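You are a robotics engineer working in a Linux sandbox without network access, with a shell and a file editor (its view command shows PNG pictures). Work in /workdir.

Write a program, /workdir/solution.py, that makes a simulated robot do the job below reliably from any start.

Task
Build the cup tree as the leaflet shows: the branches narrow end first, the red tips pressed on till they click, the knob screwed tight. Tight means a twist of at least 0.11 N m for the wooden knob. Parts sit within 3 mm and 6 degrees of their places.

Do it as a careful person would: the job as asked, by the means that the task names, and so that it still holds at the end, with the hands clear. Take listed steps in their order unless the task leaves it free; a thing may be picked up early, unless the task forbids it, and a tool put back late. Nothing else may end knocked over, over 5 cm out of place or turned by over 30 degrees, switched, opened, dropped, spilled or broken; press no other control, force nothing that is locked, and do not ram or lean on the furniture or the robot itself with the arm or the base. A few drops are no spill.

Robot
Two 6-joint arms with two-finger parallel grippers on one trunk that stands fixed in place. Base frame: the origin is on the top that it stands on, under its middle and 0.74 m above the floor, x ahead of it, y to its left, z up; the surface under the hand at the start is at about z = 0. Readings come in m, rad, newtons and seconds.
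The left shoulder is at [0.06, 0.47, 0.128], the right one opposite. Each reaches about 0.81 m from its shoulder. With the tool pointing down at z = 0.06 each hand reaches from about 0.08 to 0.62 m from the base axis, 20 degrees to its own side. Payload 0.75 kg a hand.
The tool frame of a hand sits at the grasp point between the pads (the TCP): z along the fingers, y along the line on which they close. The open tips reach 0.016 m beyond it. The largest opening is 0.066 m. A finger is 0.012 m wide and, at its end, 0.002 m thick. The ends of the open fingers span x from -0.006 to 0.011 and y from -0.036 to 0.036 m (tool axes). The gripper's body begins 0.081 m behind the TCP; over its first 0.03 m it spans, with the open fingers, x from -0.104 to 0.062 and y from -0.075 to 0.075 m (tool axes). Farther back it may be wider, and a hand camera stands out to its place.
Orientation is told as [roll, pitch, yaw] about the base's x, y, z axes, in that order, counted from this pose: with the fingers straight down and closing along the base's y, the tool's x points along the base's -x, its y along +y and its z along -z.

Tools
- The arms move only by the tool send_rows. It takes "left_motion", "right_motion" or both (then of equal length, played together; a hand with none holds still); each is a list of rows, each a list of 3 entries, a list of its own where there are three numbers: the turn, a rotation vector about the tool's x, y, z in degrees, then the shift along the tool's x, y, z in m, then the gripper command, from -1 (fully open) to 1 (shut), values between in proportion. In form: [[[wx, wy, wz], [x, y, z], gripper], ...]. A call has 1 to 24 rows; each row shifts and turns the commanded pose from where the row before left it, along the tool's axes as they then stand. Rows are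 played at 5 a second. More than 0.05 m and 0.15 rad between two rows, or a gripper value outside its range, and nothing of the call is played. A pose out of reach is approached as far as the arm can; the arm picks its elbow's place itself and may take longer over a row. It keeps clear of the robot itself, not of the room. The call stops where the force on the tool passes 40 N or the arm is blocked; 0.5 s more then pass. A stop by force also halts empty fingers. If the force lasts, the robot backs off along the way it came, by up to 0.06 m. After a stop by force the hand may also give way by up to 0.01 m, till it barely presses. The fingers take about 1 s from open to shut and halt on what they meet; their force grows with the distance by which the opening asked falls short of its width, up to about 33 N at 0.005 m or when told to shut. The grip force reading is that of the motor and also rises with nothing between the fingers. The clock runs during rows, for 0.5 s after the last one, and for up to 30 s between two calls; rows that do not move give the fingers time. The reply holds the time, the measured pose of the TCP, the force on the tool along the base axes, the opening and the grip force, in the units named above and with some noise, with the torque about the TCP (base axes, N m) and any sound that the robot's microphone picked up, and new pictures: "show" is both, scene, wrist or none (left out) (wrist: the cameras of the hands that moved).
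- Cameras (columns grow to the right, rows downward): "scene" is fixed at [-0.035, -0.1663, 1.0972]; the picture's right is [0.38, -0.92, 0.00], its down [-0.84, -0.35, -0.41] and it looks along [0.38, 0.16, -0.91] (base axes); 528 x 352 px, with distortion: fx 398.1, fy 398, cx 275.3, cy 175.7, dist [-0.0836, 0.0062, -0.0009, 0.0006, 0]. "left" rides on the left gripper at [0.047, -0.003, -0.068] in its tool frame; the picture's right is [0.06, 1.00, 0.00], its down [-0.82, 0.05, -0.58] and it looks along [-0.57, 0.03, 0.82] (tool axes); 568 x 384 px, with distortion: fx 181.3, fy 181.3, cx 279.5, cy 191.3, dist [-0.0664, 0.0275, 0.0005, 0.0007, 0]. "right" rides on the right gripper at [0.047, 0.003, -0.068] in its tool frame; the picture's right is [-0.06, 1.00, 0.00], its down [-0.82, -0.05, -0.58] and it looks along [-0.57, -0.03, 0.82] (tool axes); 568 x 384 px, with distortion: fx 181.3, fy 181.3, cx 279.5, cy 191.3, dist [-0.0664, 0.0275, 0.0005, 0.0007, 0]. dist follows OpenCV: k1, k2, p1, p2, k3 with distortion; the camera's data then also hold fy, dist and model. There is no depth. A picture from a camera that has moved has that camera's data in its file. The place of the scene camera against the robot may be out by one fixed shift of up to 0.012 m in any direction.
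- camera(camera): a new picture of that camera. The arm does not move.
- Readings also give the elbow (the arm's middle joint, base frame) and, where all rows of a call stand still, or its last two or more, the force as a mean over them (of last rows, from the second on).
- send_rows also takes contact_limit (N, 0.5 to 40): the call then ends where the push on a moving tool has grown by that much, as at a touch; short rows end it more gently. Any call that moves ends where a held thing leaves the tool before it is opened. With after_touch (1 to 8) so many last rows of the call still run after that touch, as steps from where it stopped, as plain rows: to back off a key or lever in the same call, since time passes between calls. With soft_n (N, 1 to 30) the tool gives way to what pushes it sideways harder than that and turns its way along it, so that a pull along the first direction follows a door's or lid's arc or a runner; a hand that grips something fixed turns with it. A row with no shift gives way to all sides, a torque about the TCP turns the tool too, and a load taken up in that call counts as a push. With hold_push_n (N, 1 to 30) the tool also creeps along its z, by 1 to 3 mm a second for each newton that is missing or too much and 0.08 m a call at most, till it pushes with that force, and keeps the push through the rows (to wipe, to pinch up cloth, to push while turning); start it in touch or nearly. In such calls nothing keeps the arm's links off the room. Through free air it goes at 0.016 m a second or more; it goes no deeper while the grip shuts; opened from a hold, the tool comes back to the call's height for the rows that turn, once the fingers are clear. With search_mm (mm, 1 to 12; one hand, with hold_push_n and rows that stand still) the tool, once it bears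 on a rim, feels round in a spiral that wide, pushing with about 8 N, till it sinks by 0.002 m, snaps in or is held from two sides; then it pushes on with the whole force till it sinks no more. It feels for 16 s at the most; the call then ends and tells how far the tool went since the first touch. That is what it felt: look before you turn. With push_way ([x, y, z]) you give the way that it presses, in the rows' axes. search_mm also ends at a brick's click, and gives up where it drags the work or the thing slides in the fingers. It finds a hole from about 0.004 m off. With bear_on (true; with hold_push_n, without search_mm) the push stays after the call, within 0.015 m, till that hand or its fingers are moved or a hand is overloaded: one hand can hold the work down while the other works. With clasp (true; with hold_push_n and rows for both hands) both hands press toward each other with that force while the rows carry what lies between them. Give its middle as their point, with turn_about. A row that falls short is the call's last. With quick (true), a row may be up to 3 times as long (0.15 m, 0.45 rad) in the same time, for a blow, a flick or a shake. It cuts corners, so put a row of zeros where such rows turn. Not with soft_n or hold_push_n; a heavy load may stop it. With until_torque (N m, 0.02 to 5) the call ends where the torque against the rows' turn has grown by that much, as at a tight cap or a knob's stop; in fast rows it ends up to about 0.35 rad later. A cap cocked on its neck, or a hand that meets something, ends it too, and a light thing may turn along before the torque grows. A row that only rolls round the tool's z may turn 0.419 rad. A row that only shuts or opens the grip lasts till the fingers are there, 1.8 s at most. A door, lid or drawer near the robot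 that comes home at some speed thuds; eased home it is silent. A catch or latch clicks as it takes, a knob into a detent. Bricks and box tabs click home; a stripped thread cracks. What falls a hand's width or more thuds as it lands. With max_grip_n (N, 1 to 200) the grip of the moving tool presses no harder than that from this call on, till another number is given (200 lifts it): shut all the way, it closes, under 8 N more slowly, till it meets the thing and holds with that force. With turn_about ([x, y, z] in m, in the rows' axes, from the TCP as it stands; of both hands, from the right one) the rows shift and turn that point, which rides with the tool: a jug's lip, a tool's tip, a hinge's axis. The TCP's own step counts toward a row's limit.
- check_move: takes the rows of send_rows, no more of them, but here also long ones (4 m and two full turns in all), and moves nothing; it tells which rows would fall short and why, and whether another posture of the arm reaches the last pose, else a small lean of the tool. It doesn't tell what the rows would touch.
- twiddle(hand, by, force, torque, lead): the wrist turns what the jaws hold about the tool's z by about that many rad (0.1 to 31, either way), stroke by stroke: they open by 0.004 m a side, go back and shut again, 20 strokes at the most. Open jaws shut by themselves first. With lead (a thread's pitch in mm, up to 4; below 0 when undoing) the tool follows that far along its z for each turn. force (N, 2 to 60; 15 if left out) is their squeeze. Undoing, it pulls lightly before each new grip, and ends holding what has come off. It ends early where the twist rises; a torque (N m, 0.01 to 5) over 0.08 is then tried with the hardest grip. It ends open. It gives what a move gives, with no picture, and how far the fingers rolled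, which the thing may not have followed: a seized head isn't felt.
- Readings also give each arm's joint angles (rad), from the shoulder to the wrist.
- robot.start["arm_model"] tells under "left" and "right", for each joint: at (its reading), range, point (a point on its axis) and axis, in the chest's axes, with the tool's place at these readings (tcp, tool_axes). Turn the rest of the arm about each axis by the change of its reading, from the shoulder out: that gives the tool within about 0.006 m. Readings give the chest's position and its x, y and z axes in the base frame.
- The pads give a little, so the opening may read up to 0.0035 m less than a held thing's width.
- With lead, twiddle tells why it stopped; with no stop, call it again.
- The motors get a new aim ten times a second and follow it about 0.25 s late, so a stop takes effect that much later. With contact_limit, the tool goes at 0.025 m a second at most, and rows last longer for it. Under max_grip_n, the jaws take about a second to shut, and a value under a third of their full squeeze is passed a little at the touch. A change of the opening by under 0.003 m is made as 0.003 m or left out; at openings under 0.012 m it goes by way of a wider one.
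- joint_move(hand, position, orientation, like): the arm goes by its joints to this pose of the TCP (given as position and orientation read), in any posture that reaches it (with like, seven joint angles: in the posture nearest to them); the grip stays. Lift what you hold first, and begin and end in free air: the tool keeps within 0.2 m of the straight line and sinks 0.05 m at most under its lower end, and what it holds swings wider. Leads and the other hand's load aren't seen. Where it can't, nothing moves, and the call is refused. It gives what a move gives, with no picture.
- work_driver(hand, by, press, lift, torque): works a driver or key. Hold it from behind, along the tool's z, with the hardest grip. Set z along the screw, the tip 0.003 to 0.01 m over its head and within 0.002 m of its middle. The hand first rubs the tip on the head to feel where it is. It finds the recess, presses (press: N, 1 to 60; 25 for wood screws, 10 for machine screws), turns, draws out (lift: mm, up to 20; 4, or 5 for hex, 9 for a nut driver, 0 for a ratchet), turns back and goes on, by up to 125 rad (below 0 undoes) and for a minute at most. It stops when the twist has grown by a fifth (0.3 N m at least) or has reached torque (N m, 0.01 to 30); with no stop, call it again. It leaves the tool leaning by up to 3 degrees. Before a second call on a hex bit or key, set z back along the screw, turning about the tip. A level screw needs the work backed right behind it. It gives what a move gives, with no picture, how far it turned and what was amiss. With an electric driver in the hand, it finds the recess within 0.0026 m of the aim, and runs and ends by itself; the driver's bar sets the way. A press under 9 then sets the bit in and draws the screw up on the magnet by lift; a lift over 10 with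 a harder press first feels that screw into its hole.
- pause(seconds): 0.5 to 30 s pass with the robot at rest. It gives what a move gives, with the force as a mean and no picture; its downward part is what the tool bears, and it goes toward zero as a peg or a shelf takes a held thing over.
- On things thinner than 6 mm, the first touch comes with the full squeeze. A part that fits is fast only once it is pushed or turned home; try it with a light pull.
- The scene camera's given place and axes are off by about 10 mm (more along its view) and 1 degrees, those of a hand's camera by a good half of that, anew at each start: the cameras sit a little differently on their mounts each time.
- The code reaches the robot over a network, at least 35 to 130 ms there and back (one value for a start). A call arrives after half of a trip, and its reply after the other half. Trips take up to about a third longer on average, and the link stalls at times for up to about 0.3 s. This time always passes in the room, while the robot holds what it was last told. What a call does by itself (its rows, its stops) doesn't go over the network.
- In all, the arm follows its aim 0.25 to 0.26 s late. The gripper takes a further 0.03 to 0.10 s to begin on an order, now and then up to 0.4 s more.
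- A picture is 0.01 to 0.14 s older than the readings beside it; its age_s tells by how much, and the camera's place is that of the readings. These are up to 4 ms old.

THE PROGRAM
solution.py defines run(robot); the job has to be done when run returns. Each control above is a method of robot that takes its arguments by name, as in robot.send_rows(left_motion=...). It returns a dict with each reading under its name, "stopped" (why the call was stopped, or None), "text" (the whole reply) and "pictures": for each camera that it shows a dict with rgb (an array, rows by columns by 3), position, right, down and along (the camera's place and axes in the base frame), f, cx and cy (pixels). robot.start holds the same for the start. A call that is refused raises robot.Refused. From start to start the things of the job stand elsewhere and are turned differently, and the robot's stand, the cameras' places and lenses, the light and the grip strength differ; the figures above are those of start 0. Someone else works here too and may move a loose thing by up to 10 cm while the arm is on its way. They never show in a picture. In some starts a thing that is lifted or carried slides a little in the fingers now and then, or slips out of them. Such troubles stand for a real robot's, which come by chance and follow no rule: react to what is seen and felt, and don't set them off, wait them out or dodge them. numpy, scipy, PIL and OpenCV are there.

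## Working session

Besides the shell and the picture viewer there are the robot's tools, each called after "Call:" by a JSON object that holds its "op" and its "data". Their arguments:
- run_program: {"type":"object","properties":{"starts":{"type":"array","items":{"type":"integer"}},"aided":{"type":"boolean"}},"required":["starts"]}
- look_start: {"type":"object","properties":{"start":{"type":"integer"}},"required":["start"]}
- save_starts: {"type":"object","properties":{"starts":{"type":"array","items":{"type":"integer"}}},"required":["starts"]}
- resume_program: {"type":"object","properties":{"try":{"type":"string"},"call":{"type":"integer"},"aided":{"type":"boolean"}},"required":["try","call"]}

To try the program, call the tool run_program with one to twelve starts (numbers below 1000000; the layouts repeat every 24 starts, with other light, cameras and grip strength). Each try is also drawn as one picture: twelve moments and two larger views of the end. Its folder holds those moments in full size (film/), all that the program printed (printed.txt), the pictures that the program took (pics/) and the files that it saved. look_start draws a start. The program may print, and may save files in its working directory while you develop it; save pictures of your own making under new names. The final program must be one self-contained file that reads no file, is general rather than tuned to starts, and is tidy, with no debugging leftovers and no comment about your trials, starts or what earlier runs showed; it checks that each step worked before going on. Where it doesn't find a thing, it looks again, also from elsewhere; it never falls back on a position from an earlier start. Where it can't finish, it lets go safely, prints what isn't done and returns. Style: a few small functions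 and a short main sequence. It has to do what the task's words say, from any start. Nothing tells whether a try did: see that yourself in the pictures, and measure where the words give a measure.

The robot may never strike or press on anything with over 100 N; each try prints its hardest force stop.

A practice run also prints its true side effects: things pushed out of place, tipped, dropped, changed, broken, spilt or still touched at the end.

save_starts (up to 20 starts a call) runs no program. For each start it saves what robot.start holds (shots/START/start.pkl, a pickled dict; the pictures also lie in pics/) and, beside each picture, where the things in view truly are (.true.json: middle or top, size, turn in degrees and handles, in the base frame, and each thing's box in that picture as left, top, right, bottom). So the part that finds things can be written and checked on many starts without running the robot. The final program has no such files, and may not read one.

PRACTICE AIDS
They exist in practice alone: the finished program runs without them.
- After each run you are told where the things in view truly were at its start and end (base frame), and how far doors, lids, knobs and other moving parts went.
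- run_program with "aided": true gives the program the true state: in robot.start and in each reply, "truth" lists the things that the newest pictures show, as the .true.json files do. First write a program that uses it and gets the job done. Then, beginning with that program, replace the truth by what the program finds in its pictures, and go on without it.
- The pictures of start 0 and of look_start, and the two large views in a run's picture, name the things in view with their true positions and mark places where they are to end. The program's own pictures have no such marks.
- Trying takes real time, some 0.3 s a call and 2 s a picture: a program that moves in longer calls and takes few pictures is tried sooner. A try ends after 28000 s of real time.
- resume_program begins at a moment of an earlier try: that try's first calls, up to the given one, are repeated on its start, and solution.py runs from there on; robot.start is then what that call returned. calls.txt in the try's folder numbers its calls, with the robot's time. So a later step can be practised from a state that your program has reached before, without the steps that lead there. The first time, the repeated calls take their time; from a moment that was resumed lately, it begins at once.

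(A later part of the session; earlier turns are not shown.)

```bash
cd /workdir && for d in runs/055_start224 runs/055_start232 runs/055_start235 runs/055_start238 runs/055_start240 runs/055_start246; do echo == $d; grep -B1 '\] slot' $d/dbg.txt | grep -v '^--' | head -8 | cut -c1-150; done
```

```text
== runs/055_start224
[267] hold 0.73 0.73 0.72 2 [81.1  0.2 12.5] [ 0.  -0.  -0.8] 89.9
[267] slot 0.0 0 [0. 0. 0.]
[296] hold 0.63 0.77 0.77 1 [80.6 -0.5 21.2] [ 0.   0.1 -0.1] 84.4
[296] slot 0.0 0 [0. 0. 0.]
[322] hold 0.75 0.75 0.74 2 [80.  -0.6 23.4] [-0.2 -0.2  1.6] 83.6
[322] slot 0.0 0 [0. 0. 0.]
[352] hold 0.66 0.71 0.72 3 [79.6 -0.6 25. ] [-1.2  0.2  5. ] 82.8
[352] slot 0.0 0 [0. 0. 0.]
== runs/055_start232
[295] hold 0.61 0.78 0.77 1 [64.4 -0.1 59.1] [ 0. -0.  0.] 55.3
[295] slot 0.0 0 [0. 0. 0.]
[322] hold 0.71 0.72 0.74 2 [64.5 -0.1 58.9] [ 0.3 -0.  -0.5] 55.2
[322] slot 0.0 0 [0. 0. 0.]
[350] hold 0.73 0.75 0.72 3 [64.4  0.  58.9] [-0.1  0.5 -0. ] 55.0
[350] slot 0.0 0 [0. 0. 0.]
[378] hold 0.7 0.72 0.71 4 [64.4  0.2 58.9] [ 0.1  0.5 -0.1] 54.9
[378] slot 0.0 0 [0. 0. 0.]
== runs/055_start235
[200] hold 0.84 0.85 0.77 2 [66.7  0.1 60. ] [0.1 0.1 0. ] 54.4
[200] slot 0.0 0 [0. 0. 0.]
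[227] hold 0.86 0.87 0.77 3 [66.3  0.  60.6] [-1.  -0.1  1.3] 54.3
[227] slot 0.0 0 [0. 0. 0.]
[253] hold 0.65 0.79 0.79 1 [61.6 -0.1 66.9] [-0.   0.1  0. ] 52.9
[253] slot 0.0 0 [0. 0. 0.]
[282] hold 0.35 0.69 0.69 1 [56.8 -0.2 79.4] [0.1 0.  0.1] 42.4
[282] slot 0.82 3 [-1.6  0.1  0. ]
== runs/055_start238
[228] hold 0.67 0.7 0.7 2 [82.4  0.7 15. ] [  1.5  -0.  -13.2] 88.8
[228] slot 0.0 0 [0. 0. 0.]
[259] hold 0.7 0.66 0.68 3 [82.1  0.7 15.4] [ 0.7 -0.7 -4.3] 88.8
[259] slot 0.0 0 [0. 0. 0.]
[289] hold 0.73 0.7 0.68 4 [82.3  0.5 15.1] [ 0.7  0.1 -0. ] 88.8
[289] slot 0.0 0 [0. 0. 0.]
[319] hold 0.78 0.76 0.71 5 [82.1  0.7 15.6] [-0.3  0.1  0.7] 88.7
[319] slot 0.0 0 [0. 0. 0.]
== runs/055_start240
[313] hold 0.79 0.8 0.76 2 [66.4 -0.2 60.4] [ 0.1 -0.  -0.4] 55.3
[313] slot 0.89 12 [2.2 3.9 0. ]
[315] hold 0.75 0.76 0.75 3 [66.4 -0.2 60.2] [ 0.8  0.  -1.3] 55.5
[315] slot 0.88 26 [2.1 4.3 0. ]
== runs/055_start246
[271] hold 0.79 0.79 0.77 2 [66.1 -0.2 59.3] [-0.1  0.1 -0.2] 53.4
[271] slot 0.0 0 [0. 0. 0.]
[300] hold 0.79 0.78 0.73 3 [66.1  0.  59.2] [ 0.1  0.5 -0.3] 53.7
[300] slot 0.0 0 [0. 0. 0.]
[328] hold 0.66 0.67 0.69 4 [66.1  0.1 59.2] [ 0.5  0.5 -0.9] 54.0
[328] slot 0.0 0 [0. 0. 0.]
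[357] hold 0.81 0.8 0.7 5 [66.1  0.3 59.1] [ 0.2  0.3 -0.3] 54.1
[357] slot 0.0 0 [0. 0. 0.]
```

```bash
cd /workdir && cat mk.sh && wc -l src/* && cat src/h_pick.py
```

```text
#!/bin/bash
# mk.sh [experiment files]: build solution.py (no argument: the final, stripped file)
cd /workdir; cat src/[a-z]_*.py > core.py; cat core.py src/dev.py > coredev.py
if [ -n "$1" ]; then cat coredev.py "$@" > solution.py; else grep -v '  #D$' core.py > solution.py; fi
python3 -m py_compile solution.py
   178 src/a_geom.py
   227 src/b_vision.py
   125 src/c_parts.py
   166 src/d_find.py
    76 src/dev.py
   226 src/e_hand.py
   109 src/f_plan.py
   219 src/g_bench.py
   303 src/h_pick.py
   308 src/i_build.py
   122 src/j_knob.py
    67 src/z_main.py
  2126 total


# ------------------------------------------------- picking up and putting down

LEAN, ELBOW_ROOM = np.radians(20), 0.23
ALL_ROUND = np.radians(np.arange(0, 360, 10))


def leaning(grasp, lean=LEAN, pad=PAD):
    """A hold (a thing's pose in the tool's frame) that leans its lower end into the camera's sight."""
    return Pose(pad, about(1, lean + np.pi)) @ Pose(-grasp * Z)


def on_roll_axis(hand, grasp):
    """A hold that keeps a thing's axis on that of the wrist's last joint."""
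    return hand.arm.bias.inv @ Pose((PAD[2] + grasp) * Z, about(1, np.pi))


def usual_hold(hand, kind):
    return on_roll_axis(hand, kind.grasp) if kind is KNOB else leaning(kind.grasp)


def other_holds(part):
    """Holds for a part that is hard to get at, the best first. With the first four, a toppled part can be
    set down a quarter turn nearer to standing; the rest only serve to get it into the open."""
    kind = part.kind
    if part.standing:
        return [leaning(kind.grasp, lean) for lean in np.radians([20, 35, -20, 50, -35])]
    tilt = np.degrees(np.arccos(np.clip(part.pose.z[2], -1, 1)))
    pad = PAD + max(0.013 - (part.pose @ (kind.waist * Z))[2], 0) * Z
    leans = np.radians([tilt - 36, 53 - tilt, tilt - 29, 60 - tilt, tilt, -tilt, tilt + 30, -tilt - 30])
    holds = [leaning(kind.waist, lean, pad) for lean in leans]
    if kind is BRANCH:
        holds += [leaning(grasp, lean, pad) for grasp in (0.05, 0.03) for lean in leans[4:]]
    elif abs(tilt - 90) < 5:
        holds.append(Pose(pad, about(0, np.pi / 2)) @ Pose(-kind.length / 2 * Z))
    return holds


def way_to_take(bench, hand, part, hold):
    space = Space(hand.arm, bench.obstacles(but=part), part.kind.width + 0.019)

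    def liking(tool, q):
        headroom = space.room([tool + 0.08 * Z, tool + 0.105 * Z, tool + 0.13 * Z])[1]
        return 30 * np.clip(headroom, 0, ROOM) - 0.1 * abs(q[5]) - 0.2 * abs(q[3])

    spins = ALL_ROUND if abs(part.pose.z[2]) > 0.7 or abs(hold.z[1]) > 0.7 else [0, np.pi]
    return best_way(space, part.pose, hold, [0.06 * Z, 0.03 * Z, 0.004 * Z], spins, liking)


def seek(sights, part):
    """Fit a loose part to these sights, from where it should be and, failing a good match, from places round it."""
    free = freedom([0.004 * X, 0.004 * Y, 0.001 * Z], [0.005 * X, 0.005 * Y, 0.05 * Z])
    fits = [Fit(sights, part.pose, part.middle, free)]
    if fits[0].match < 0.72:
        shifts = Chart((0, 0), 0.014, 0.007).points.reshape(-1, 3)
        fits += [Fit(sights, part.pose + by, part.middle + by, free) for by in shifts]
    return max(fits, key=lambda fit: fit.match)


def fit_rests(view, part, rests, blockers):
    """Find the part's colour in a picture and fit each of these rests (yaw, tilt) there; none if it doesn't show."""
    kind, chart = part.kind, Chart(part.middle, 0.1, 0.002)
    spots = (spot_bars if kind is BRANCH else spot_tips if kind is TIP else spot_knobs)([view], chart)
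    place = min((spot.p for spot in spots), key=lambda place: norm(place - part.middle), default=Z)
    if norm(place - part.middle) > 0.05:
        return []
    poses = [resting(kind, place, *rest) for rest in rests]
    if kind is not BRANCH:
        pixel, waists = view.project(place + kind.waist * Z), [pose @ (kind.waist * Z) for pose in poses]
        poses = [pose + (view.at_height(pixel, waist[2]) - waist) for pose, waist in zip(poses, waists)]
    free = freedom([0.003 * X, 0.003 * Y, 0.001 * Z], [0.01 * X, 0.01 * Y, 0.12 * Z])
    return [Fit([(view, kind.shape, blockers)], pose, Part(kind, pose).middle, free, (8, 4)) for pose in poses]


def inspect(bench, part):
    """Look at a doubtful part from several sides, to learn where and how it rests.
    In a close call it is taken to rest as was expected."""
    kind, tilts = part.kind, (LYING, ON_RIMS) if part.kind is KNOB else (LYING,)
    rests = [(0, 0), (0, UPSIDE_DOWN), *itertools.product(ALL_ROUND[::3], tilts)]
    if kind is BRANCH:
        rests = [(bearing(way * part.pose.z), LYING) for way in (1, -1)]
    views = look_round(bench, bench.hand, part.middle, 4, close=True)
    fits = list(filter(None, (fit_rests(view, part, rests, placed(bench.tree, bench.stand)) for view in views)))
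    expected = [1 + 0.12 * (resting(kind, part.middle, *rest).z @ part.pose.z > 0.9) for rest in rests]
    evidence = np.reshape([fit.count * (fit.match - 0.4) for row in fits for fit in row], (-1, len(rests))) * expected
    dbg('inspect', kind.name, len(fits), np.round(evidence.sum(0), 0))  #D
    best = np.argmax(evidence.sum(0))
    if evidence[:, best].sum() <= 0:
        bench.tried.append(part.middle)
        raise Trouble("the %s is not where it was" % kind.name)
    seen = Part(kind, fits[np.argmax(evidence[:, best])][best].pose)
    part.pose, part.doubtful = resting(kind, seen.middle, bearing(seen.pose.z), rests[best][1]), False
    dbg('rests', mm(part.middle), deg(bearing(seen.pose.z)), deg(rests[best][1]))  #D


def reach_for(bench, hand, part, hold):
    """Bring the open fingers round a loose part, looking at it on the way down. Returns the hold that comes of it."""
    kind, way = part.kind, way_to_take(bench, hand, part, hold)
    if way is None:
        raise Trouble("the %s hand cannot get at the %s" % (hand.side, kind.name))
    hand.set_opening(kind.width + 0.019)
    bench.travel(hand, way.postures[0])
    others = [rod for other in bench.loose if other is not part for rod in other.rods]
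    grasp = (hold.inv @ PAD) * Z
    for height in (0.06, 0.025):
        hand.settle(part.pose.spun(way.spin) @ hold.inv + height * Z, within=0.003)
        fit = seek([(hand.look(), kind.shape, others)], part)
        dbg('see', kind.name, round(fit.match, 2), fit.count, mm(fit.pose.p - part.pose.p))  #D
        if fit.match < 0.4:
            raise Trouble("the %s is not where it was" % kind.name)
        part.pose = part.pose + (fit.pose @ grasp - part.pose @ grasp) * [1, 1, 0]
    goal = part.pose.spun(way.spin) @ hold.inv
    if part.standing:
        hand.settle(goal)
    else:
        hand.creep(goal + 0.004 * Z, -Z, PAD)
        hand.feed(goal + 0.004 * Z, -Z, 0.004, 0.003)
    dbg('reached', mm(hand.pose.p - goal.p), 'spin', deg(way.spin), round(way.merit, 2))  #D
    return hold + (hand.pose.inv @ (part.pose @ grasp) - hold @ grasp) * [1, 0, 1]


def pick(bench, hand, part, hold):
    """Take a loose part and lift it. A lying branch that turns out to be taken by its narrow end is left there."""
    bench.tried.append(part.middle)
    hold = reach_for(bench, hand, part, hold)
    hand.set_opening(0)
    dbg('grip', hand.opening)  #D
    if abs(hand.opening - part.kind.width) > 0.004:
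        raise Trouble("the fingers did not close on the %s" % part.kind.name)
    if part.kind is BRANCH and not part.standing and hand.opening < BRANCH.width - 0.0011:
        part.pose = resting(BRANCH, part.middle, bearing(-part.pose.z), LYING)
        return let_go(hand, 0.06 * Z)
    bench.loose.remove(part)
    hand.part = Part(part.kind, hold)
    rise(hand, 0.03)
    rise(hand, 0.04)
    check_hold(hand, hand.look())


def rise(hand, height):
    if not hand.shift(height * Z, 0.012):
        raise Trouble("the %s hand was stopped as it rose" % hand.side)


def play_in_fingers(kind, shift, tilt):
    """The motions of a part between the pads. The knob's round head doesn't show its tilt."""
    return freedom([shift * X, 0.0007 * Y, shift * Z], [0.006 * X, (0.006 if kind is KNOB else tilt) * Y, 0.006 * Z])


def check_hold(hand, view):
    """Measure anew how the part lies in the fingers."""
    part = hand.part
    sight = (view.moved_to(hand.camera), part.kind.shape, ())
    small, large = play_in_fingers(part.kind, 0.0015, 0.025), play_in_fingers(part.kind, 0.004, 0.1)
    firm, slid = Fit([sight], part.pose, PAD, 0.3 * small, (2,)), Fit([sight], part.pose, PAD, large, (24, 8))
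    if slid.match > firm.match + 0.1:
        part.guess, part.views = slid.pose, []
    part.views.append(sight)
    fit = Fit(part.views, part.guess, PAD, small, (6,))
    dbg('hold', *np.round([firm.match, slid.match, fit.match], 2), len(part.views), mm(fit.pose.p), mm(slid.pose.p - fit.pose.p), deg(np.arctan2(-fit.pose.z[0], -fit.pose.z[2])))  #D
    part.pose = fit.pose


def let_go(hand, back):
    """Open the fingers round what they hold and draw them back."""
    width, hand.part = hand.opening, None
    hand.set_opening(width + 0.016)
    hand.shift(back, 0.012)


def put_down(bench, hand):
    """Set the held part on the table, at the first free place that the hand can get to."""
    part = hand.part
    space = Space(hand.arm, bench.obstacles(), part.kind.width + 0.016)
    for place in free_places(bench, part.kind, hand):
        way = best_way(space, place, part.pose, [0.05 * Z, 0.01 * Z], ALL_ROUND, lambda _, q: -0.1 * norm(q - hand.q))
        if way and way.roomy:
            break
    else:
        raise Trouble("there is no place to put the %s down" % part.kind.name)
    dbg('put', mm(place.p), np.round(place.z, 2), np.round(way.tool.z, 2))  #D
    bench.travel(hand, way.postures[0])
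    check_hold(hand, hand.look())
    above = place.spun(way.spin) @ part.pose.inv + 0.007 * Z
    hand.settle(above + 0.022 * Z, within=0.003)
    hand.creep(above, -Z, part.pose.p)
    hand.nudge(above + -hand.feed(above, -Z, 0.014, 0.003) * Z)
    bench.loose.append(Part(part.kind, place, doubtful=True))
    let_go(hand, 0.06 * Z)


def free_places(bench, kind, hand):
    """Poses for the part in this hand, where it reaches and the left hand can take the part well.
    The best come first, and those nearest to standing."""
    points = Chart((0.27, 0.2), 0.33, 0.03).points.reshape(-1, 3)
    room = np.min([thing.distance(points + 0.01 * Z) for thing in bench.obstacles()], 0) - kind.length / 2
    room = np.minimum(room, np.linalg.norm(points - bench.stand.p, axis=1) - 0.14)
    reaches = np.array([np.linalg.norm((points - each.arm.shoulder)[:, :2], axis=1) for each in (hand, bench.hand)])
    strain = abs(reaches - np.clip(reaches, 0.27, 0.52)).max(0)
    cost = 3 * np.maximum(0.06 - room, 0) + 3 * strain + 0.1 * np.linalg.norm(points - hand.pose.p, axis=1)
    points = points[[k for k in np.argsort(cost) if room[k] > 0.01 and 0.05 < points[k, 0] < 0.5][:60]]
    lean = np.arccos(np.clip(-hand.part.pose.z[2], -1, 1))
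    standing, lying = [(0, 0)], [(yaw, LYING) for yaw in ALL_ROUND[::6]]
    rests = [lying, standing] if kind is BRANCH else [standing, lying, [(0, UPSIDE_DOWN)]]
    for part in (Part(kind, resting(kind, point, yaw, tilt))
                 for alike in rests for point in points for yaw, tilt in alike if abs(tilt - lean) < 1.15):
        hold = usual_hold(bench.hand, kind) if part.standing else other_holds(part)[0]
        way = way_to_take(bench, bench.hand, part, hold)
        if way and way.merit > 1.4:
            yield part.pose


def see_slot(hand, mouth, sights):
    """Fit the mouth of an empty slot to a new picture and the earlier sights of it."""
    view = hand.look()
    check_hold(hand, view)
    sights.append((view, SLOT_MOUTH, placed(hand.part.rods, hand.pose)))
    fit = Fit(sights, mouth, mouth.p, freedom([0.004 * X, 0.004 * Y]), (14, 5))
    dbg('slot', round(fit.match, 2), fit.count, mm(fit.pose.p - mouth.p))  #D
    if fit.match < 0.5:
        raise Trouble("the holder is not where it was")
    return fit.pose


def put_back(bench):
    """Stand the held branch in an empty slot of the holder, or else lay it on the table."""
    hand, sights = bench.hand, []
    slots = [bench.holder @ slot for slot in SLOTS] if bench.holder else []
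    mouths = [slot + SLOT_DEPTH * Z for slot in slots if all(norm(part.pose.p - slot.p) > 0.02 for part in bench.loose)]
    space, offsets = Space(hand.arm, bench.obstacles(), BRANCH.width + 0.016), np.outer([0.04, 0, -SLOT_DEPTH], Z)
    ways = [(best_way(space, mouth, hand.part.pose, offsets, ALL_ROUND), mouth) for mouth in mouths]
    ways = [(way, mouth) for way, mouth in ways if way]
    if not ways:
        return put_down(bench, hand)
    way, mouth = max(ways, key=lambda pair: pair[0].merit + 0.1 * bench.setbacks * RNG.normal())
    slide_on(bench, way, lambda: see_slot(hand, mouth, sights), SLOT_DEPTH, lambda mouth: sunk(hand, mouth) > ENGAGED)
    bench.loose.append(Part(BRANCH, mouth + -SLOT_DEPTH * Z))
    let_go(hand, 0.05 * Z)


def put_away(bench):
    """Empty both hands."""
    if bench.helper.part:
        put_down(bench, bench.helper)
    bench.park(bench.helper)
    if bench.hand.part and bench.hand.part.kind is BRANCH:
        put_back(bench)
    elif bench.hand.part:
        put_down(bench, bench.hand)


def ways_to_bring(bench, part):
    """For each hand and hold with which a part can be taken at all: rating, merit of the way, hand, hold.
    After setbacks the ratings vary, so that a way that failed isn't taken each time."""
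    for hand, (rank, hold) in itertools.product((bench.hand, bench.helper), enumerate(other_holds(part))):
        way = way_to_take(bench, hand, part, hold)
        if way:
            drawbacks = 0.5 * min(rank, 6) + 0.4 * (hand is bench.helper)
            yield way.merit - drawbacks + 0.2 * bench.setbacks * RNG.normal(), way.merit, hand, hold


def bring(bench, part):
    """Move a part that is far off, hemmed in or toppled, so that the left hand can take it in the usual way.
    If the stand is in the way, move that first."""
    ways, apart = list(ways_to_bring(bench, part)), norm(part.middle - bench.stand.p)
    if apart < ELBOW_ROOM and all(merit < 1.2 for _, merit, _, _ in ways):
        aside = place_in_reach(bench, part.middle, max(apart + 0.05, 0.19))
        if norm(aside.p - part.middle) > apart + 0.03:
            return move_stand(bench, aside)
    if not ways:
        bench.tried.append(part.middle)
        raise Trouble("neither hand can get at the %s" % part.kind.name)
    _, _, hand, hold = max(ways, key=lambda way: way[0])
    dbg('bring', hand.side, deg(np.arctan2(-hold.z[0], -hold.z[2])))  #D
    if hand is bench.helper:
        bench.park(bench.hand)
        if not hand.calibrated:
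            call_helper(bench)
    pick(bench, hand, part, hold)
    put_away(bench)


def fetch(bench, kind):
    """Take a loose part of this kind into the left hand, unless it holds one well."""
    hand, hold = bench.hand, usual_hold(bench.hand, kind)
    if hand.part and hand.part.kind is kind and not hand.part.balked and hand.part.pose.z @ hold.z > 0.98:
        return
    put_away(bench)
    for _ in range(12):
        parts = [part for part in bench.loose if part.kind is kind]
        if not parts:
            raise Trouble("no loose %s is to be seen" % kind.name)
        ways = [part.standing and way_to_take(bench, hand, part, hold) for part in parts]
        merits = {part: way.merit if way else 0 for part, way in zip(parts, ways)}
        part = max(parts, key=lambda part: merits[part] - 3 * bench.tries_at(part))
        if part.doubtful:
            inspect(bench, part)
        elif merits[part] < 0.6:
            bring(bench, part)
        else:
            return pick(bench, hand, part, hold)
    raise Trouble("no %s comes to stand within reach" % kind.name)
```

```bash
cd /workdir && cat src/i_build.py src/z_main.py ex/slip.py ex/main.py
```

```text
# ------------------------------------------------------------------ the stand

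NEAR_STAND = freedom([0.003 * X, 0.003 * Y, 0.0004 * Z], [0.006 * X, 0.006 * Y, 0.02 * Z])
POST_GRASP, POST_WIDTH = 0.188, 0.0214


def see_stand(bench):
    """Look at the stand from where the hand is. Returns the picture and the stand's pose as it shows there."""
    hand, guess = bench.hand, bench.stand
    view = hand.look()
    blockers = placed(bench.tree[len(STAND):], guess)
    if hand.part:
        check_hold(hand, view)
        blockers += placed(hand.part.rods, hand.pose)
    fit = Fit([(view, STAND, blockers)], guess, guess @ STAND_MIDDLE, NEAR_STAND)
    dbg('stand', round(fit.match, 2), fit.count, mm(fit.pose @ STAND_MIDDLE - guess @ STAND_MIDDLE), deg(rotvec(fit.pose.R @ guess.R.T)))  #D
    if fit.match < 0.45:
        raise Trouble("the stand is not where it was")
    bench.stand = Pose(fit.pose @ STAND_MIDDLE, fit.pose.R).upright
    return view, fit.pose


def over_post(bench, opening):
    """The hand's room for work on the top of the post."""
    sides = [rod for part in [*bench.branches.values(), *bench.tips.values()] for rod in part.rods]
    return Space(bench.hand.arm, bench.surroundings() + placed(STAND[-4:] + sides, bench.stand), opening)


def way_to_post(bench, shift, angle):
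    """How to take the post for this shift and turn: the hold and the way. A post too far off for
    upright fingers is taken with leaning ones; these can only shift it."""
    for hold in [on_roll_axis(bench.hand, POST_GRASP)] + [leaning(POST_GRASP, lean) for lean in (-0.3, 0.3, -0.6, 0.6)]:
        way = best_way(over_post(bench, 0.044), bench.stand, hold, [0.03 * Z, 0 * Z, shift + 0.025 * Z], ALL_ROUND,
                       lambda _, q: -abs(q[5] + angle / 2))
        if way:
            return hold, way
    raise Trouble("the hand cannot get at the post")


def ease_over(hand, point):
    """How much at ease the arm is with upright fingers over a knob on a stand at this point."""
    out = (point - hand.arm.shoulder) * [1, 1, 0]
    tool = Pose(point + 0.03 * Z, about(2, bearing(out))) @ on_roll_axis(hand, POST_TOP + KNOB.grasp).inv
    return min(hand.arm.ease(hand.arm.joints(tool)), 4 * (norm(out) - 0.2))


def place_in_reach(bench, point=Z, apart=0.0):
    """The stand's own pose if the hand can work on it there, else the nearest one with a clear way to it.
    It is at least this far apart from the point."""
    here = bench.stand.p
    if ease_over(bench.hand, here) > 0.1 and norm(here - point) > apart:
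        return bench.stand
    shifts = Chart((0, 0), 0.2, 0.005).points.reshape(-1, 3)
    ways = here + np.linspace(0, 1, 6)[:, None, None] * shifts + 0.005 * Z
    room = np.min([thing.distance(ways) for thing in bench.surroundings()], 0) - BASE_RADIUS
    blocked = (room.min(0) < np.minimum(room[0], 0.008)) | (np.linalg.norm(here + shifts - point, axis=1) < apart)
    for k in np.argsort(np.linalg.norm(shifts, axis=1) + 1.5 * np.maximum(0.04 - room[-1], 0) + blocked):
        if ease_over(bench.hand, here + shifts[k]) > 0.2:
            return bench.stand + shifts[k]
    raise Trouble("there is no place for the stand within reach")


def carry_stand(hand, shift, angle):
    """Lift the gripped stand clear of the table, shift and turn it, and set it down again."""
    rest, height = hand.aimed, hand.pose.p[2] + (0.018 if norm(shift) > 0.01 else 0.006)
    while hand.pose.p[2] < height and hand.aimed.p[2] < rest.p[2] + 0.05:
        rise(hand, 0.006)
    dbg('lifted', mm(hand.pose.p[2] - height), np.round(hand.force, 1), hand.opening, 'angle', deg(angle), 'shift', mm(shift), np.round(hand.q, 2))  #D
    if hand.shift(shift, 0.006):
        hand.roll(np.clip(hand.aim[5] + angle, -2.9, 2.9), 0.15)
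    hand.shift((rest.p - hand.aimed.p) * Z, 0.004)


def move_stand(bench, goal):
    """Take the stand by its post and bring it to the goal."""
    hand = bench.hand
    for _ in range(7):
        shift, angle = goal.p - bench.stand.p, wrap(goal.yaw - bench.stand.yaw)
        if abs(angle) < 0.14 and norm(shift) < 0.01:
            return
        put_away(bench)
        hold, way = way_to_post(bench, shift, angle)
        hand.set_opening(0.044)
        bench.travel(hand, way.postures[0])
        grasp = see_stand(bench)[1] @ (POST_GRASP * Z)
        hand.settle(Pose(grasp - POST_GRASP * Z, bench.stand.R).spun(way.spin) @ hold.inv, within=0.0012)
        hand.set_opening(0)
        if abs(hand.opening - POST_WIDTH) > 0.004:
            raise Trouble("the fingers did not close on the post")
        held = hand.pose.inv @ bench.stand
        carry_stand(hand, shift, angle if way.tool.z[2] < -0.99 else 0)
        bench.stand = Pose(hand.pose @ held @ (POST_GRASP * Z), (hand.pose @ held).R).upright
        let_go(hand, 0.03 * Z)
        dbg('expect', mm(bench.stand.p), deg(bench.stand.yaw))  #D
        bench.stand = locate_tree(bench, [hand.look()], 0.2 + 0.4 * abs(angle))
        bench.awkward.clear()
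    raise Trouble("the stand does not go where it should")


# ------------------------------------------------------ the branches and tips

SPINS = np.radians(np.arange(130, 231, 10))
SPOTS = np.array([(x, y, 0) for x in np.arange(-4, 4.1, 0.25) for y in np.arange(-4, 4.1, 0.25)]) / 1000
ENGAGED = 0.006
STEEPER, FIRM_SHOVE = np.radians(16), 55
FINGER_END = Pose([0.004, 0, 0.017], about(1, np.pi))


def around_socket(bench, stand, k, opening):
    """The hand's room for work at socket k, with the stand like this."""
    others = [part for parts in (bench.branches, bench.tips) for j, part in parts.items() if j != k]
    tree = STAND + [rod for part in others for rod in part.rods]
    return Space(bench.hand.arm, bench.surroundings() + placed(tree, stand), opening)


def way_to_fit(bench, stand, kind, k, hold):
    """The best way to bring a part held like this to its place at socket k."""
    mouth = stand @ (SOCKETS[k] if kind is BRANCH else BRANCH_SEATS[k] @ BRANCH_END)
    offsets = np.outer([0.03, 0, -0.002 - (SOCKET_DEPTH if kind is BRANCH else TIP_DEPTH)], mouth.z)
    return best_way(around_socket(bench, stand, k, kind.width + 0.016), mouth, hold, offsets, SPINS,
                    lambda tool, _: -4 * (tool.z[2] + 0.9))


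def way_to_press(bench, stand, k):
    """The best way to press on the tip of branch k with shut fingers. They press more steeply than the
    branch runs, which keeps the stand from tipping or sliding."""
    target = Pose(stand @ TIP_SEATS[k] @ (TIP.length * Z), (stand @ SOCKETS[k]).R @ about(1, STEEPER))
    return best_way(around_socket(bench, stand, k, 0), target, FINGER_END, np.outer([0.025, 0, -0.006], target.z),
                    ALL_ROUND, lambda tool, _: 0.5 * tool.R[:, 0] @ target.R[:, 0])


def handy_sockets(bench, stand, kind, sockets):
    """Those of the sockets that the hand can serve well with the stand like this: socket to merit."""
    ways = {k: way_to_fit(bench, stand, kind, k, leaning(kind.grasp)) for k in sockets}
    return {k: way.merit for k, way in ways.items()
            if way and way.roomy and way.merit > 1.6 and (kind is BRANCH or way_to_press(bench, stand, k))}


def next_socket(bench, kind, sockets):
    """One of these sockets that the hand can serve, a lower one first, after turning the stand if need be."""
    handy = handy_sockets(bench, bench.stand, kind, sockets - bench.awkward)
    if not handy:
        place = place_in_reach(bench)
        turned = [place.spun(yaw) for yaw in np.radians(np.arange(0, 360, 15))]
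        merits = np.array([sum(handy_sockets(bench, stand, kind, sockets).values()) for stand in turned])
        steady = merits + 0.3 * (np.roll(merits, 1) + np.roll(merits, -1))
        steady[[-1, 0, 1]] = 0
        dbg('yaws', np.round(merits, 1))  #D
        move_stand(bench, turned[np.argmax(steady * (merits > 0))])
        handy = handy_sockets(bench, bench.stand, kind, sockets)
    if not handy:
        raise Trouble("the hand cannot get at the sockets that are left")
    dbg('handy', {k: round(float(m), 2) for k, m in handy.items()})  #D
    return max(handy, key=lambda k: handy[k] - k % 2)


def see_branch(bench, k, sights):
    """Fit the branch in socket k to a new picture and the earlier sights of it. Returns its pose."""
    hand, (view, stand) = bench.hand, see_stand(bench)
    held = placed(hand.part.rods, stand.inv @ hand.pose) if hand.part else []
    sights.append((view.moved_to(stand.inv @ view.pose), held))
    fit = fit_in_socket(sights, k)
    dbg('branch', k, round(fit.match, 2), fit.count, 'foot', mm(BRANCH_SEATS[k].inv @ fit.pose.p), 'end', mm(BRANCH_SEATS[k].inv @ (fit.pose @ (0.09 * Z))))  #D
    if fit.match < 0.42:
        raise Trouble("the branch is not in its socket")
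    bench.branches[k] = Part(BRANCH, fit.pose)
    return stand @ fit.pose


def line_up(hand, way, locate):
    """Bring the held part close before its place, whose mouth `locate` finds by sight. Returns the mouth."""
    hand.settle((locate() @ Pose(0.01 * Z)).spun(way.spin) @ hand.part.pose.inv, hand.part.pose.p, 0.002)
    return locate()


def peck(hand, mouth, spin, depth):
    """Feed the held part into the mouth to this depth, or until it meets something.
    Returns where its end has got to, in the mouth's frame."""
    hold, gap = hand.part.pose, 0.0025
    start = (mouth @ Pose(gap * Z)).spun(spin) @ hold.inv
    hand.creep(start, -mouth.z, hold.p)
    dbg('crept', mm(mouth.inv @ (hand.pose @ hold.p)))  #D
    gone = hand.feed(start, -mouth.z, gap + min(depth, ENGAGED), 0.0035)
    if gone >= gap + ENGAGED:
        gone = hand.feed(start, -mouth.z, gap + depth - 0.0015, 0.006, gone)
    end = mouth.inv @ (hand.pose @ hold.p)
    dbg('peck', mm(end))  #D
    return end


def nearness(a, b, width):
    return np.exp(-0.5 * ((a - b) ** 2).sum(-1) / width ** 2)


def slide_on(bench, way, locate, depth, is_on):
    """Bring the held part to its place and slide it in or on, until `is_on` says so of the mouth.
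    After each meeting with a rim, it is tried at the spot that is then the likeliest."""
    hand, chance = bench.hand, nearness(SPOTS, 0, 0.0015)
    bench.travel(hand, way.postures[0])
    for pecks in range(12):
        if pecks % 3 == 0:
            mouth = line_up(hand, way, locate)
        spot = SPOTS[np.argmax(nearness(SPOTS[:, None], SPOTS, 0.001) @ chance)]
        dbg('spot', mm(spot))  #D
        end = spot + peck(hand, mouth @ Pose(spot), way.spin, depth)
        if is_on(mouth):
            return
        chance *= (1 - 0.85 * nearness(SPOTS, end * [1, 1, 0], 0.0012)) * (1 - 0.5 * nearness(SPOTS, spot, 0.001))
        hand.steer(hand.pose + (0.009 - end[2]) * mouth.z, touching=True)
    hand.part.balked = True
    hand.shift(0.025 * mouth.z)
    raise Trouble("the %s does not go on" % hand.part.kind.name)


def sunk(hand, mouth):
    """How far the held part's end is past the mouth."""
    return -(mouth.inv @ (hand.pose @ hand.part.pose.p))[2]


def take_for(bench, kind, k):
    """Fetch a part for socket k. Returns the way to it with the part as it then lies in the fingers."""
    hand = bench.hand
    fetch(bench, kind)
    way = way_to_fit(bench, bench.stand, kind, k, hand.part.pose)
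    if way is None:
        bench.awkward.add(k)
        raise Trouble("the %s cannot be brought to its place as it is held" % kind.name)
    return way


def fit_branch(bench, k):
    hand = bench.hand
    slide_on(bench, take_for(bench, BRANCH, k), lambda: see_stand(bench)[1] @ SOCKETS[k], SOCKET_DEPTH,
             lambda mouth: sunk(hand, mouth) > ENGAGED - 0.001)
    let_go(hand, -0.035 * hand.pose.z)
    see_branch(bench, k, [])


def fit_tip(bench, k):
    hand, sights = bench.hand, []

    def is_on(mouth):
        if sunk(hand, mouth) > ENGAGED - 0.001:
            check_hold(hand, hand.look())
        if (hand.pose @ hand.part.pose).z @ mouth.z < 0.97:
            hand.part.balked = True
            hand.shift(0.03 * mouth.z)
            raise Trouble("the red tip has turned in the fingers")
        return sunk(hand, mouth) > ENGAGED - 0.001

    way = take_for(bench, TIP, k)
    hand.heard = []
    slide_on(bench, way, lambda: see_branch(bench, k, sights) @ BRANCH_END, TIP_DEPTH, is_on)
    bench.tips[k] = Part(TIP, bench.stand.inv @ hand.pose @ hand.part.pose)
    if "snap" in hand.heard:
        bench.clicked.add(k)
    let_go(hand, -0.03 * hand.pose.z)


def see_tip(bench, k):
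    """Look at the tip on branch k. Returns the middle of its top."""
    view, stand = see_stand(bench)
    guess = stand @ bench.tips[k].pose
    free = freedom([0.002 * guess.R[:, 0], 0.002 * guess.R[:, 1], 0.002 * guess.z], 0.02 * guess.R.T[:2])
    fit = Fit([(view, TIP.shape, ())], guess, guess.p, free, (10, 4))
    dbg('tip', k, round(fit.match, 2), fit.count, mm((stand @ TIP_SEATS[k]).inv @ fit.pose.p))  #D
    if fit.match < 0.5 or not shows_colour([view], redness, fit.pose @ (TIP.length / 2 * Z)):
        raise Trouble("the red tip is not on its branch")
    bench.tips[k].pose = stand.inv @ fit.pose
    return fit.pose @ (TIP.length * Z)


def push_tip(bench, k, way, forces):
    """Set the shut fingers on the tip and push with each of these forces, until it clicks. True if it did."""
    hand, push, upward = bench.hand, way.tool.z, bench.stand.R @ SOCKETS[k].R[:, 0]

    def before_tip(gap):
        return way.tool + (see_tip(bench, k) + 0.001 * upward - gap * push - way.tool @ FINGER_END.p)

    hand.settle(before_tip(0.011), FINGER_END.p, 0.002)
    start, hand.heard = before_tip(0.003), []
    hand.creep(start, push, FINGER_END.p)
    hand.feed(start, push, 0.014, 0.003)
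    rest, give = hand.aim, hand.give(FINGER_END.p, push)
    for force in forces:
        if "snap" in hand.heard or not hand.follow([rest + force * give], touching=True):
            break
        dbg('  press', force, mm((hand.pose @ FINGER_END.p - start @ FINGER_END.p) @ (bench.stand @ SOCKETS[k]).R), np.round(hand.force @ (bench.stand @ SOCKETS[k]).R, 1), hand.heard)  #D
    hand.slide(start + -0.022 * push, 0.01)
    dbg('CLICK' if "snap" in hand.heard else 'NO CLICK', k, force)  #D
    return "snap" in hand.heard


def press_tip(bench, k):
    """Press on the tip ever harder, and at last with one firm shove, until it clicks."""
    hand, way = bench.hand, way_to_press(bench, bench.stand, k)
    if way is None:
        bench.awkward.add(k)
        raise Trouble("the hand cannot press that tip")
    put_away(bench)
    hand.set_opening(0)
    bench.travel(hand, way.postures[0])
    if not (push_tip(bench, k, way, range(10, 46, 5)) or push_tip(bench, k, way, [FIRM_SHOVE])):
        print("A tip took a firm shove without a click; it seems to be home already.")
    bench.clicked.add(k)
    see_tip(bench, k)


# ------------------------------------------------------------------- the job

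ALL_SOCKETS, ROUNDS = set(range(4)), 16


def left_to_do(bench):
    jobs = [(4 - len(bench.branches), "%d of the branches not in"),
            (4 - len(bench.clicked), "%d of the red tips not pressed on")]
    return [words % count for count, words in jobs if count] + ["the knob not tight"] * (not bench.tight)


def build(bench):
    move_stand(bench, place_in_reach(bench))
    while len(bench.branches) < 4:
        fit_branch(bench, next_socket(bench, BRANCH, ALL_SOCKETS - set(bench.branches)))
    while len(bench.clicked) < 4:
        k = next_socket(bench, TIP, ALL_SOCKETS - bench.clicked)
        if k not in bench.tips:
            fit_tip(bench, k)
        if k not in bench.clicked:
            press_tip(bench, k)
    if not bench.knob:
        start_knob(bench)
    tighten_knob(bench)


def back_off(bench):
    """Draw the hands back from what they were working on, and up as far as that is plainly clear."""
    for hand in (bench.hand, bench.helper):
        if bench.stand and open_air(hand).clearance(hand.q)[0] < 0:
            if not hand.part:
                hand.set_opening(min(hand.opening + 0.012, FULL_OPENING))
            space = Space(hand.arm, bench.obstacles(), hand.opening, hand.part.spheres if hand.part else ())
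            least = min(space.clearance(hand.q)[0] - 0.002, ROOM)
            for way in (unit(Z - hand.pose.z), Z, Z, Z, Z, Z):
                postures = hand.arm.through(straight(hand.aimed, hand.aimed + 0.035 * way, 0.012))
                if hand.arm.ease(postures) > 0 and space.clearance(postures[-1])[0] > least:
                    hand.play(postures[1:])
                if open_air(hand).clearance(hand.q)[0] > 0:
                    break


def attempt(robot, step, *arguments):
    """Take a step. False if it met with trouble."""
    try:
        step(*arguments)
        return True
    except (Trouble, robot.Refused, ValueError) as trouble:
        print("Trouble:", trouble)
        dbg("Trouble:", trouble)  #D
        return False


def run(robot):
    bench = Bench(robot)
    for _ in range(ROUNDS):
        surveyed = attempt(robot, survey, bench)
        if surveyed and not left_to_do(bench):
            break
        if not (surveyed and attempt(robot, build, bench)):
            bench.setbacks += 1
            attempt(robot, back_off, bench)
    attempt(robot, put_away, bench)
    attempt(robot, bench.park, bench.hand)
    print("Not done: " + ", ".join(left_to_do(bench)) if left_to_do(bench) else "The cup tree is built.")
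# test: the whole job, with parts let fall on purpose at random moments
def _hook4():
    old=Hand.play; rng=np.random.default_rng(); st=dict(part=None,n=0,at=0,plan={'branch':rng.integers(1,5),'red tip':rng.integers(1,5),'knob':1})
    def play(h,postures,**k):
        if h.part and h.side=='left':
            if st['part'] is not h.part:
                st.update(part=h.part,n=0); nm=h.part.kind.name; st['plan'][nm]-=1; st['at']=rng.integers(3,6) if st['plan'][nm]==0 else 0
            st['n']+=1
            if st['n']==st['at']:
                cut=rng.integers(1,len(postures)+1); part=h.part; old(h,postures[:cut],**k); h.part=None; g=h.grip
                h.set_opening(h.opening+.012); h.grip=g; h.part=part; dbg('DROPPED',part.kind.name,mm(h.pose.p,0)); old(h,[h.aim])
        return old(h,postures,**k)
    Hand.play=play
_hook4()
_run=run
def run(robot):
    import traceback
    robot=Spy(robot)
    try: _run(robot)
    except Exception: t=traceback.format_exc(); dbg(t); print(t.strip().split('\n')[-1])
    finally: save()
```

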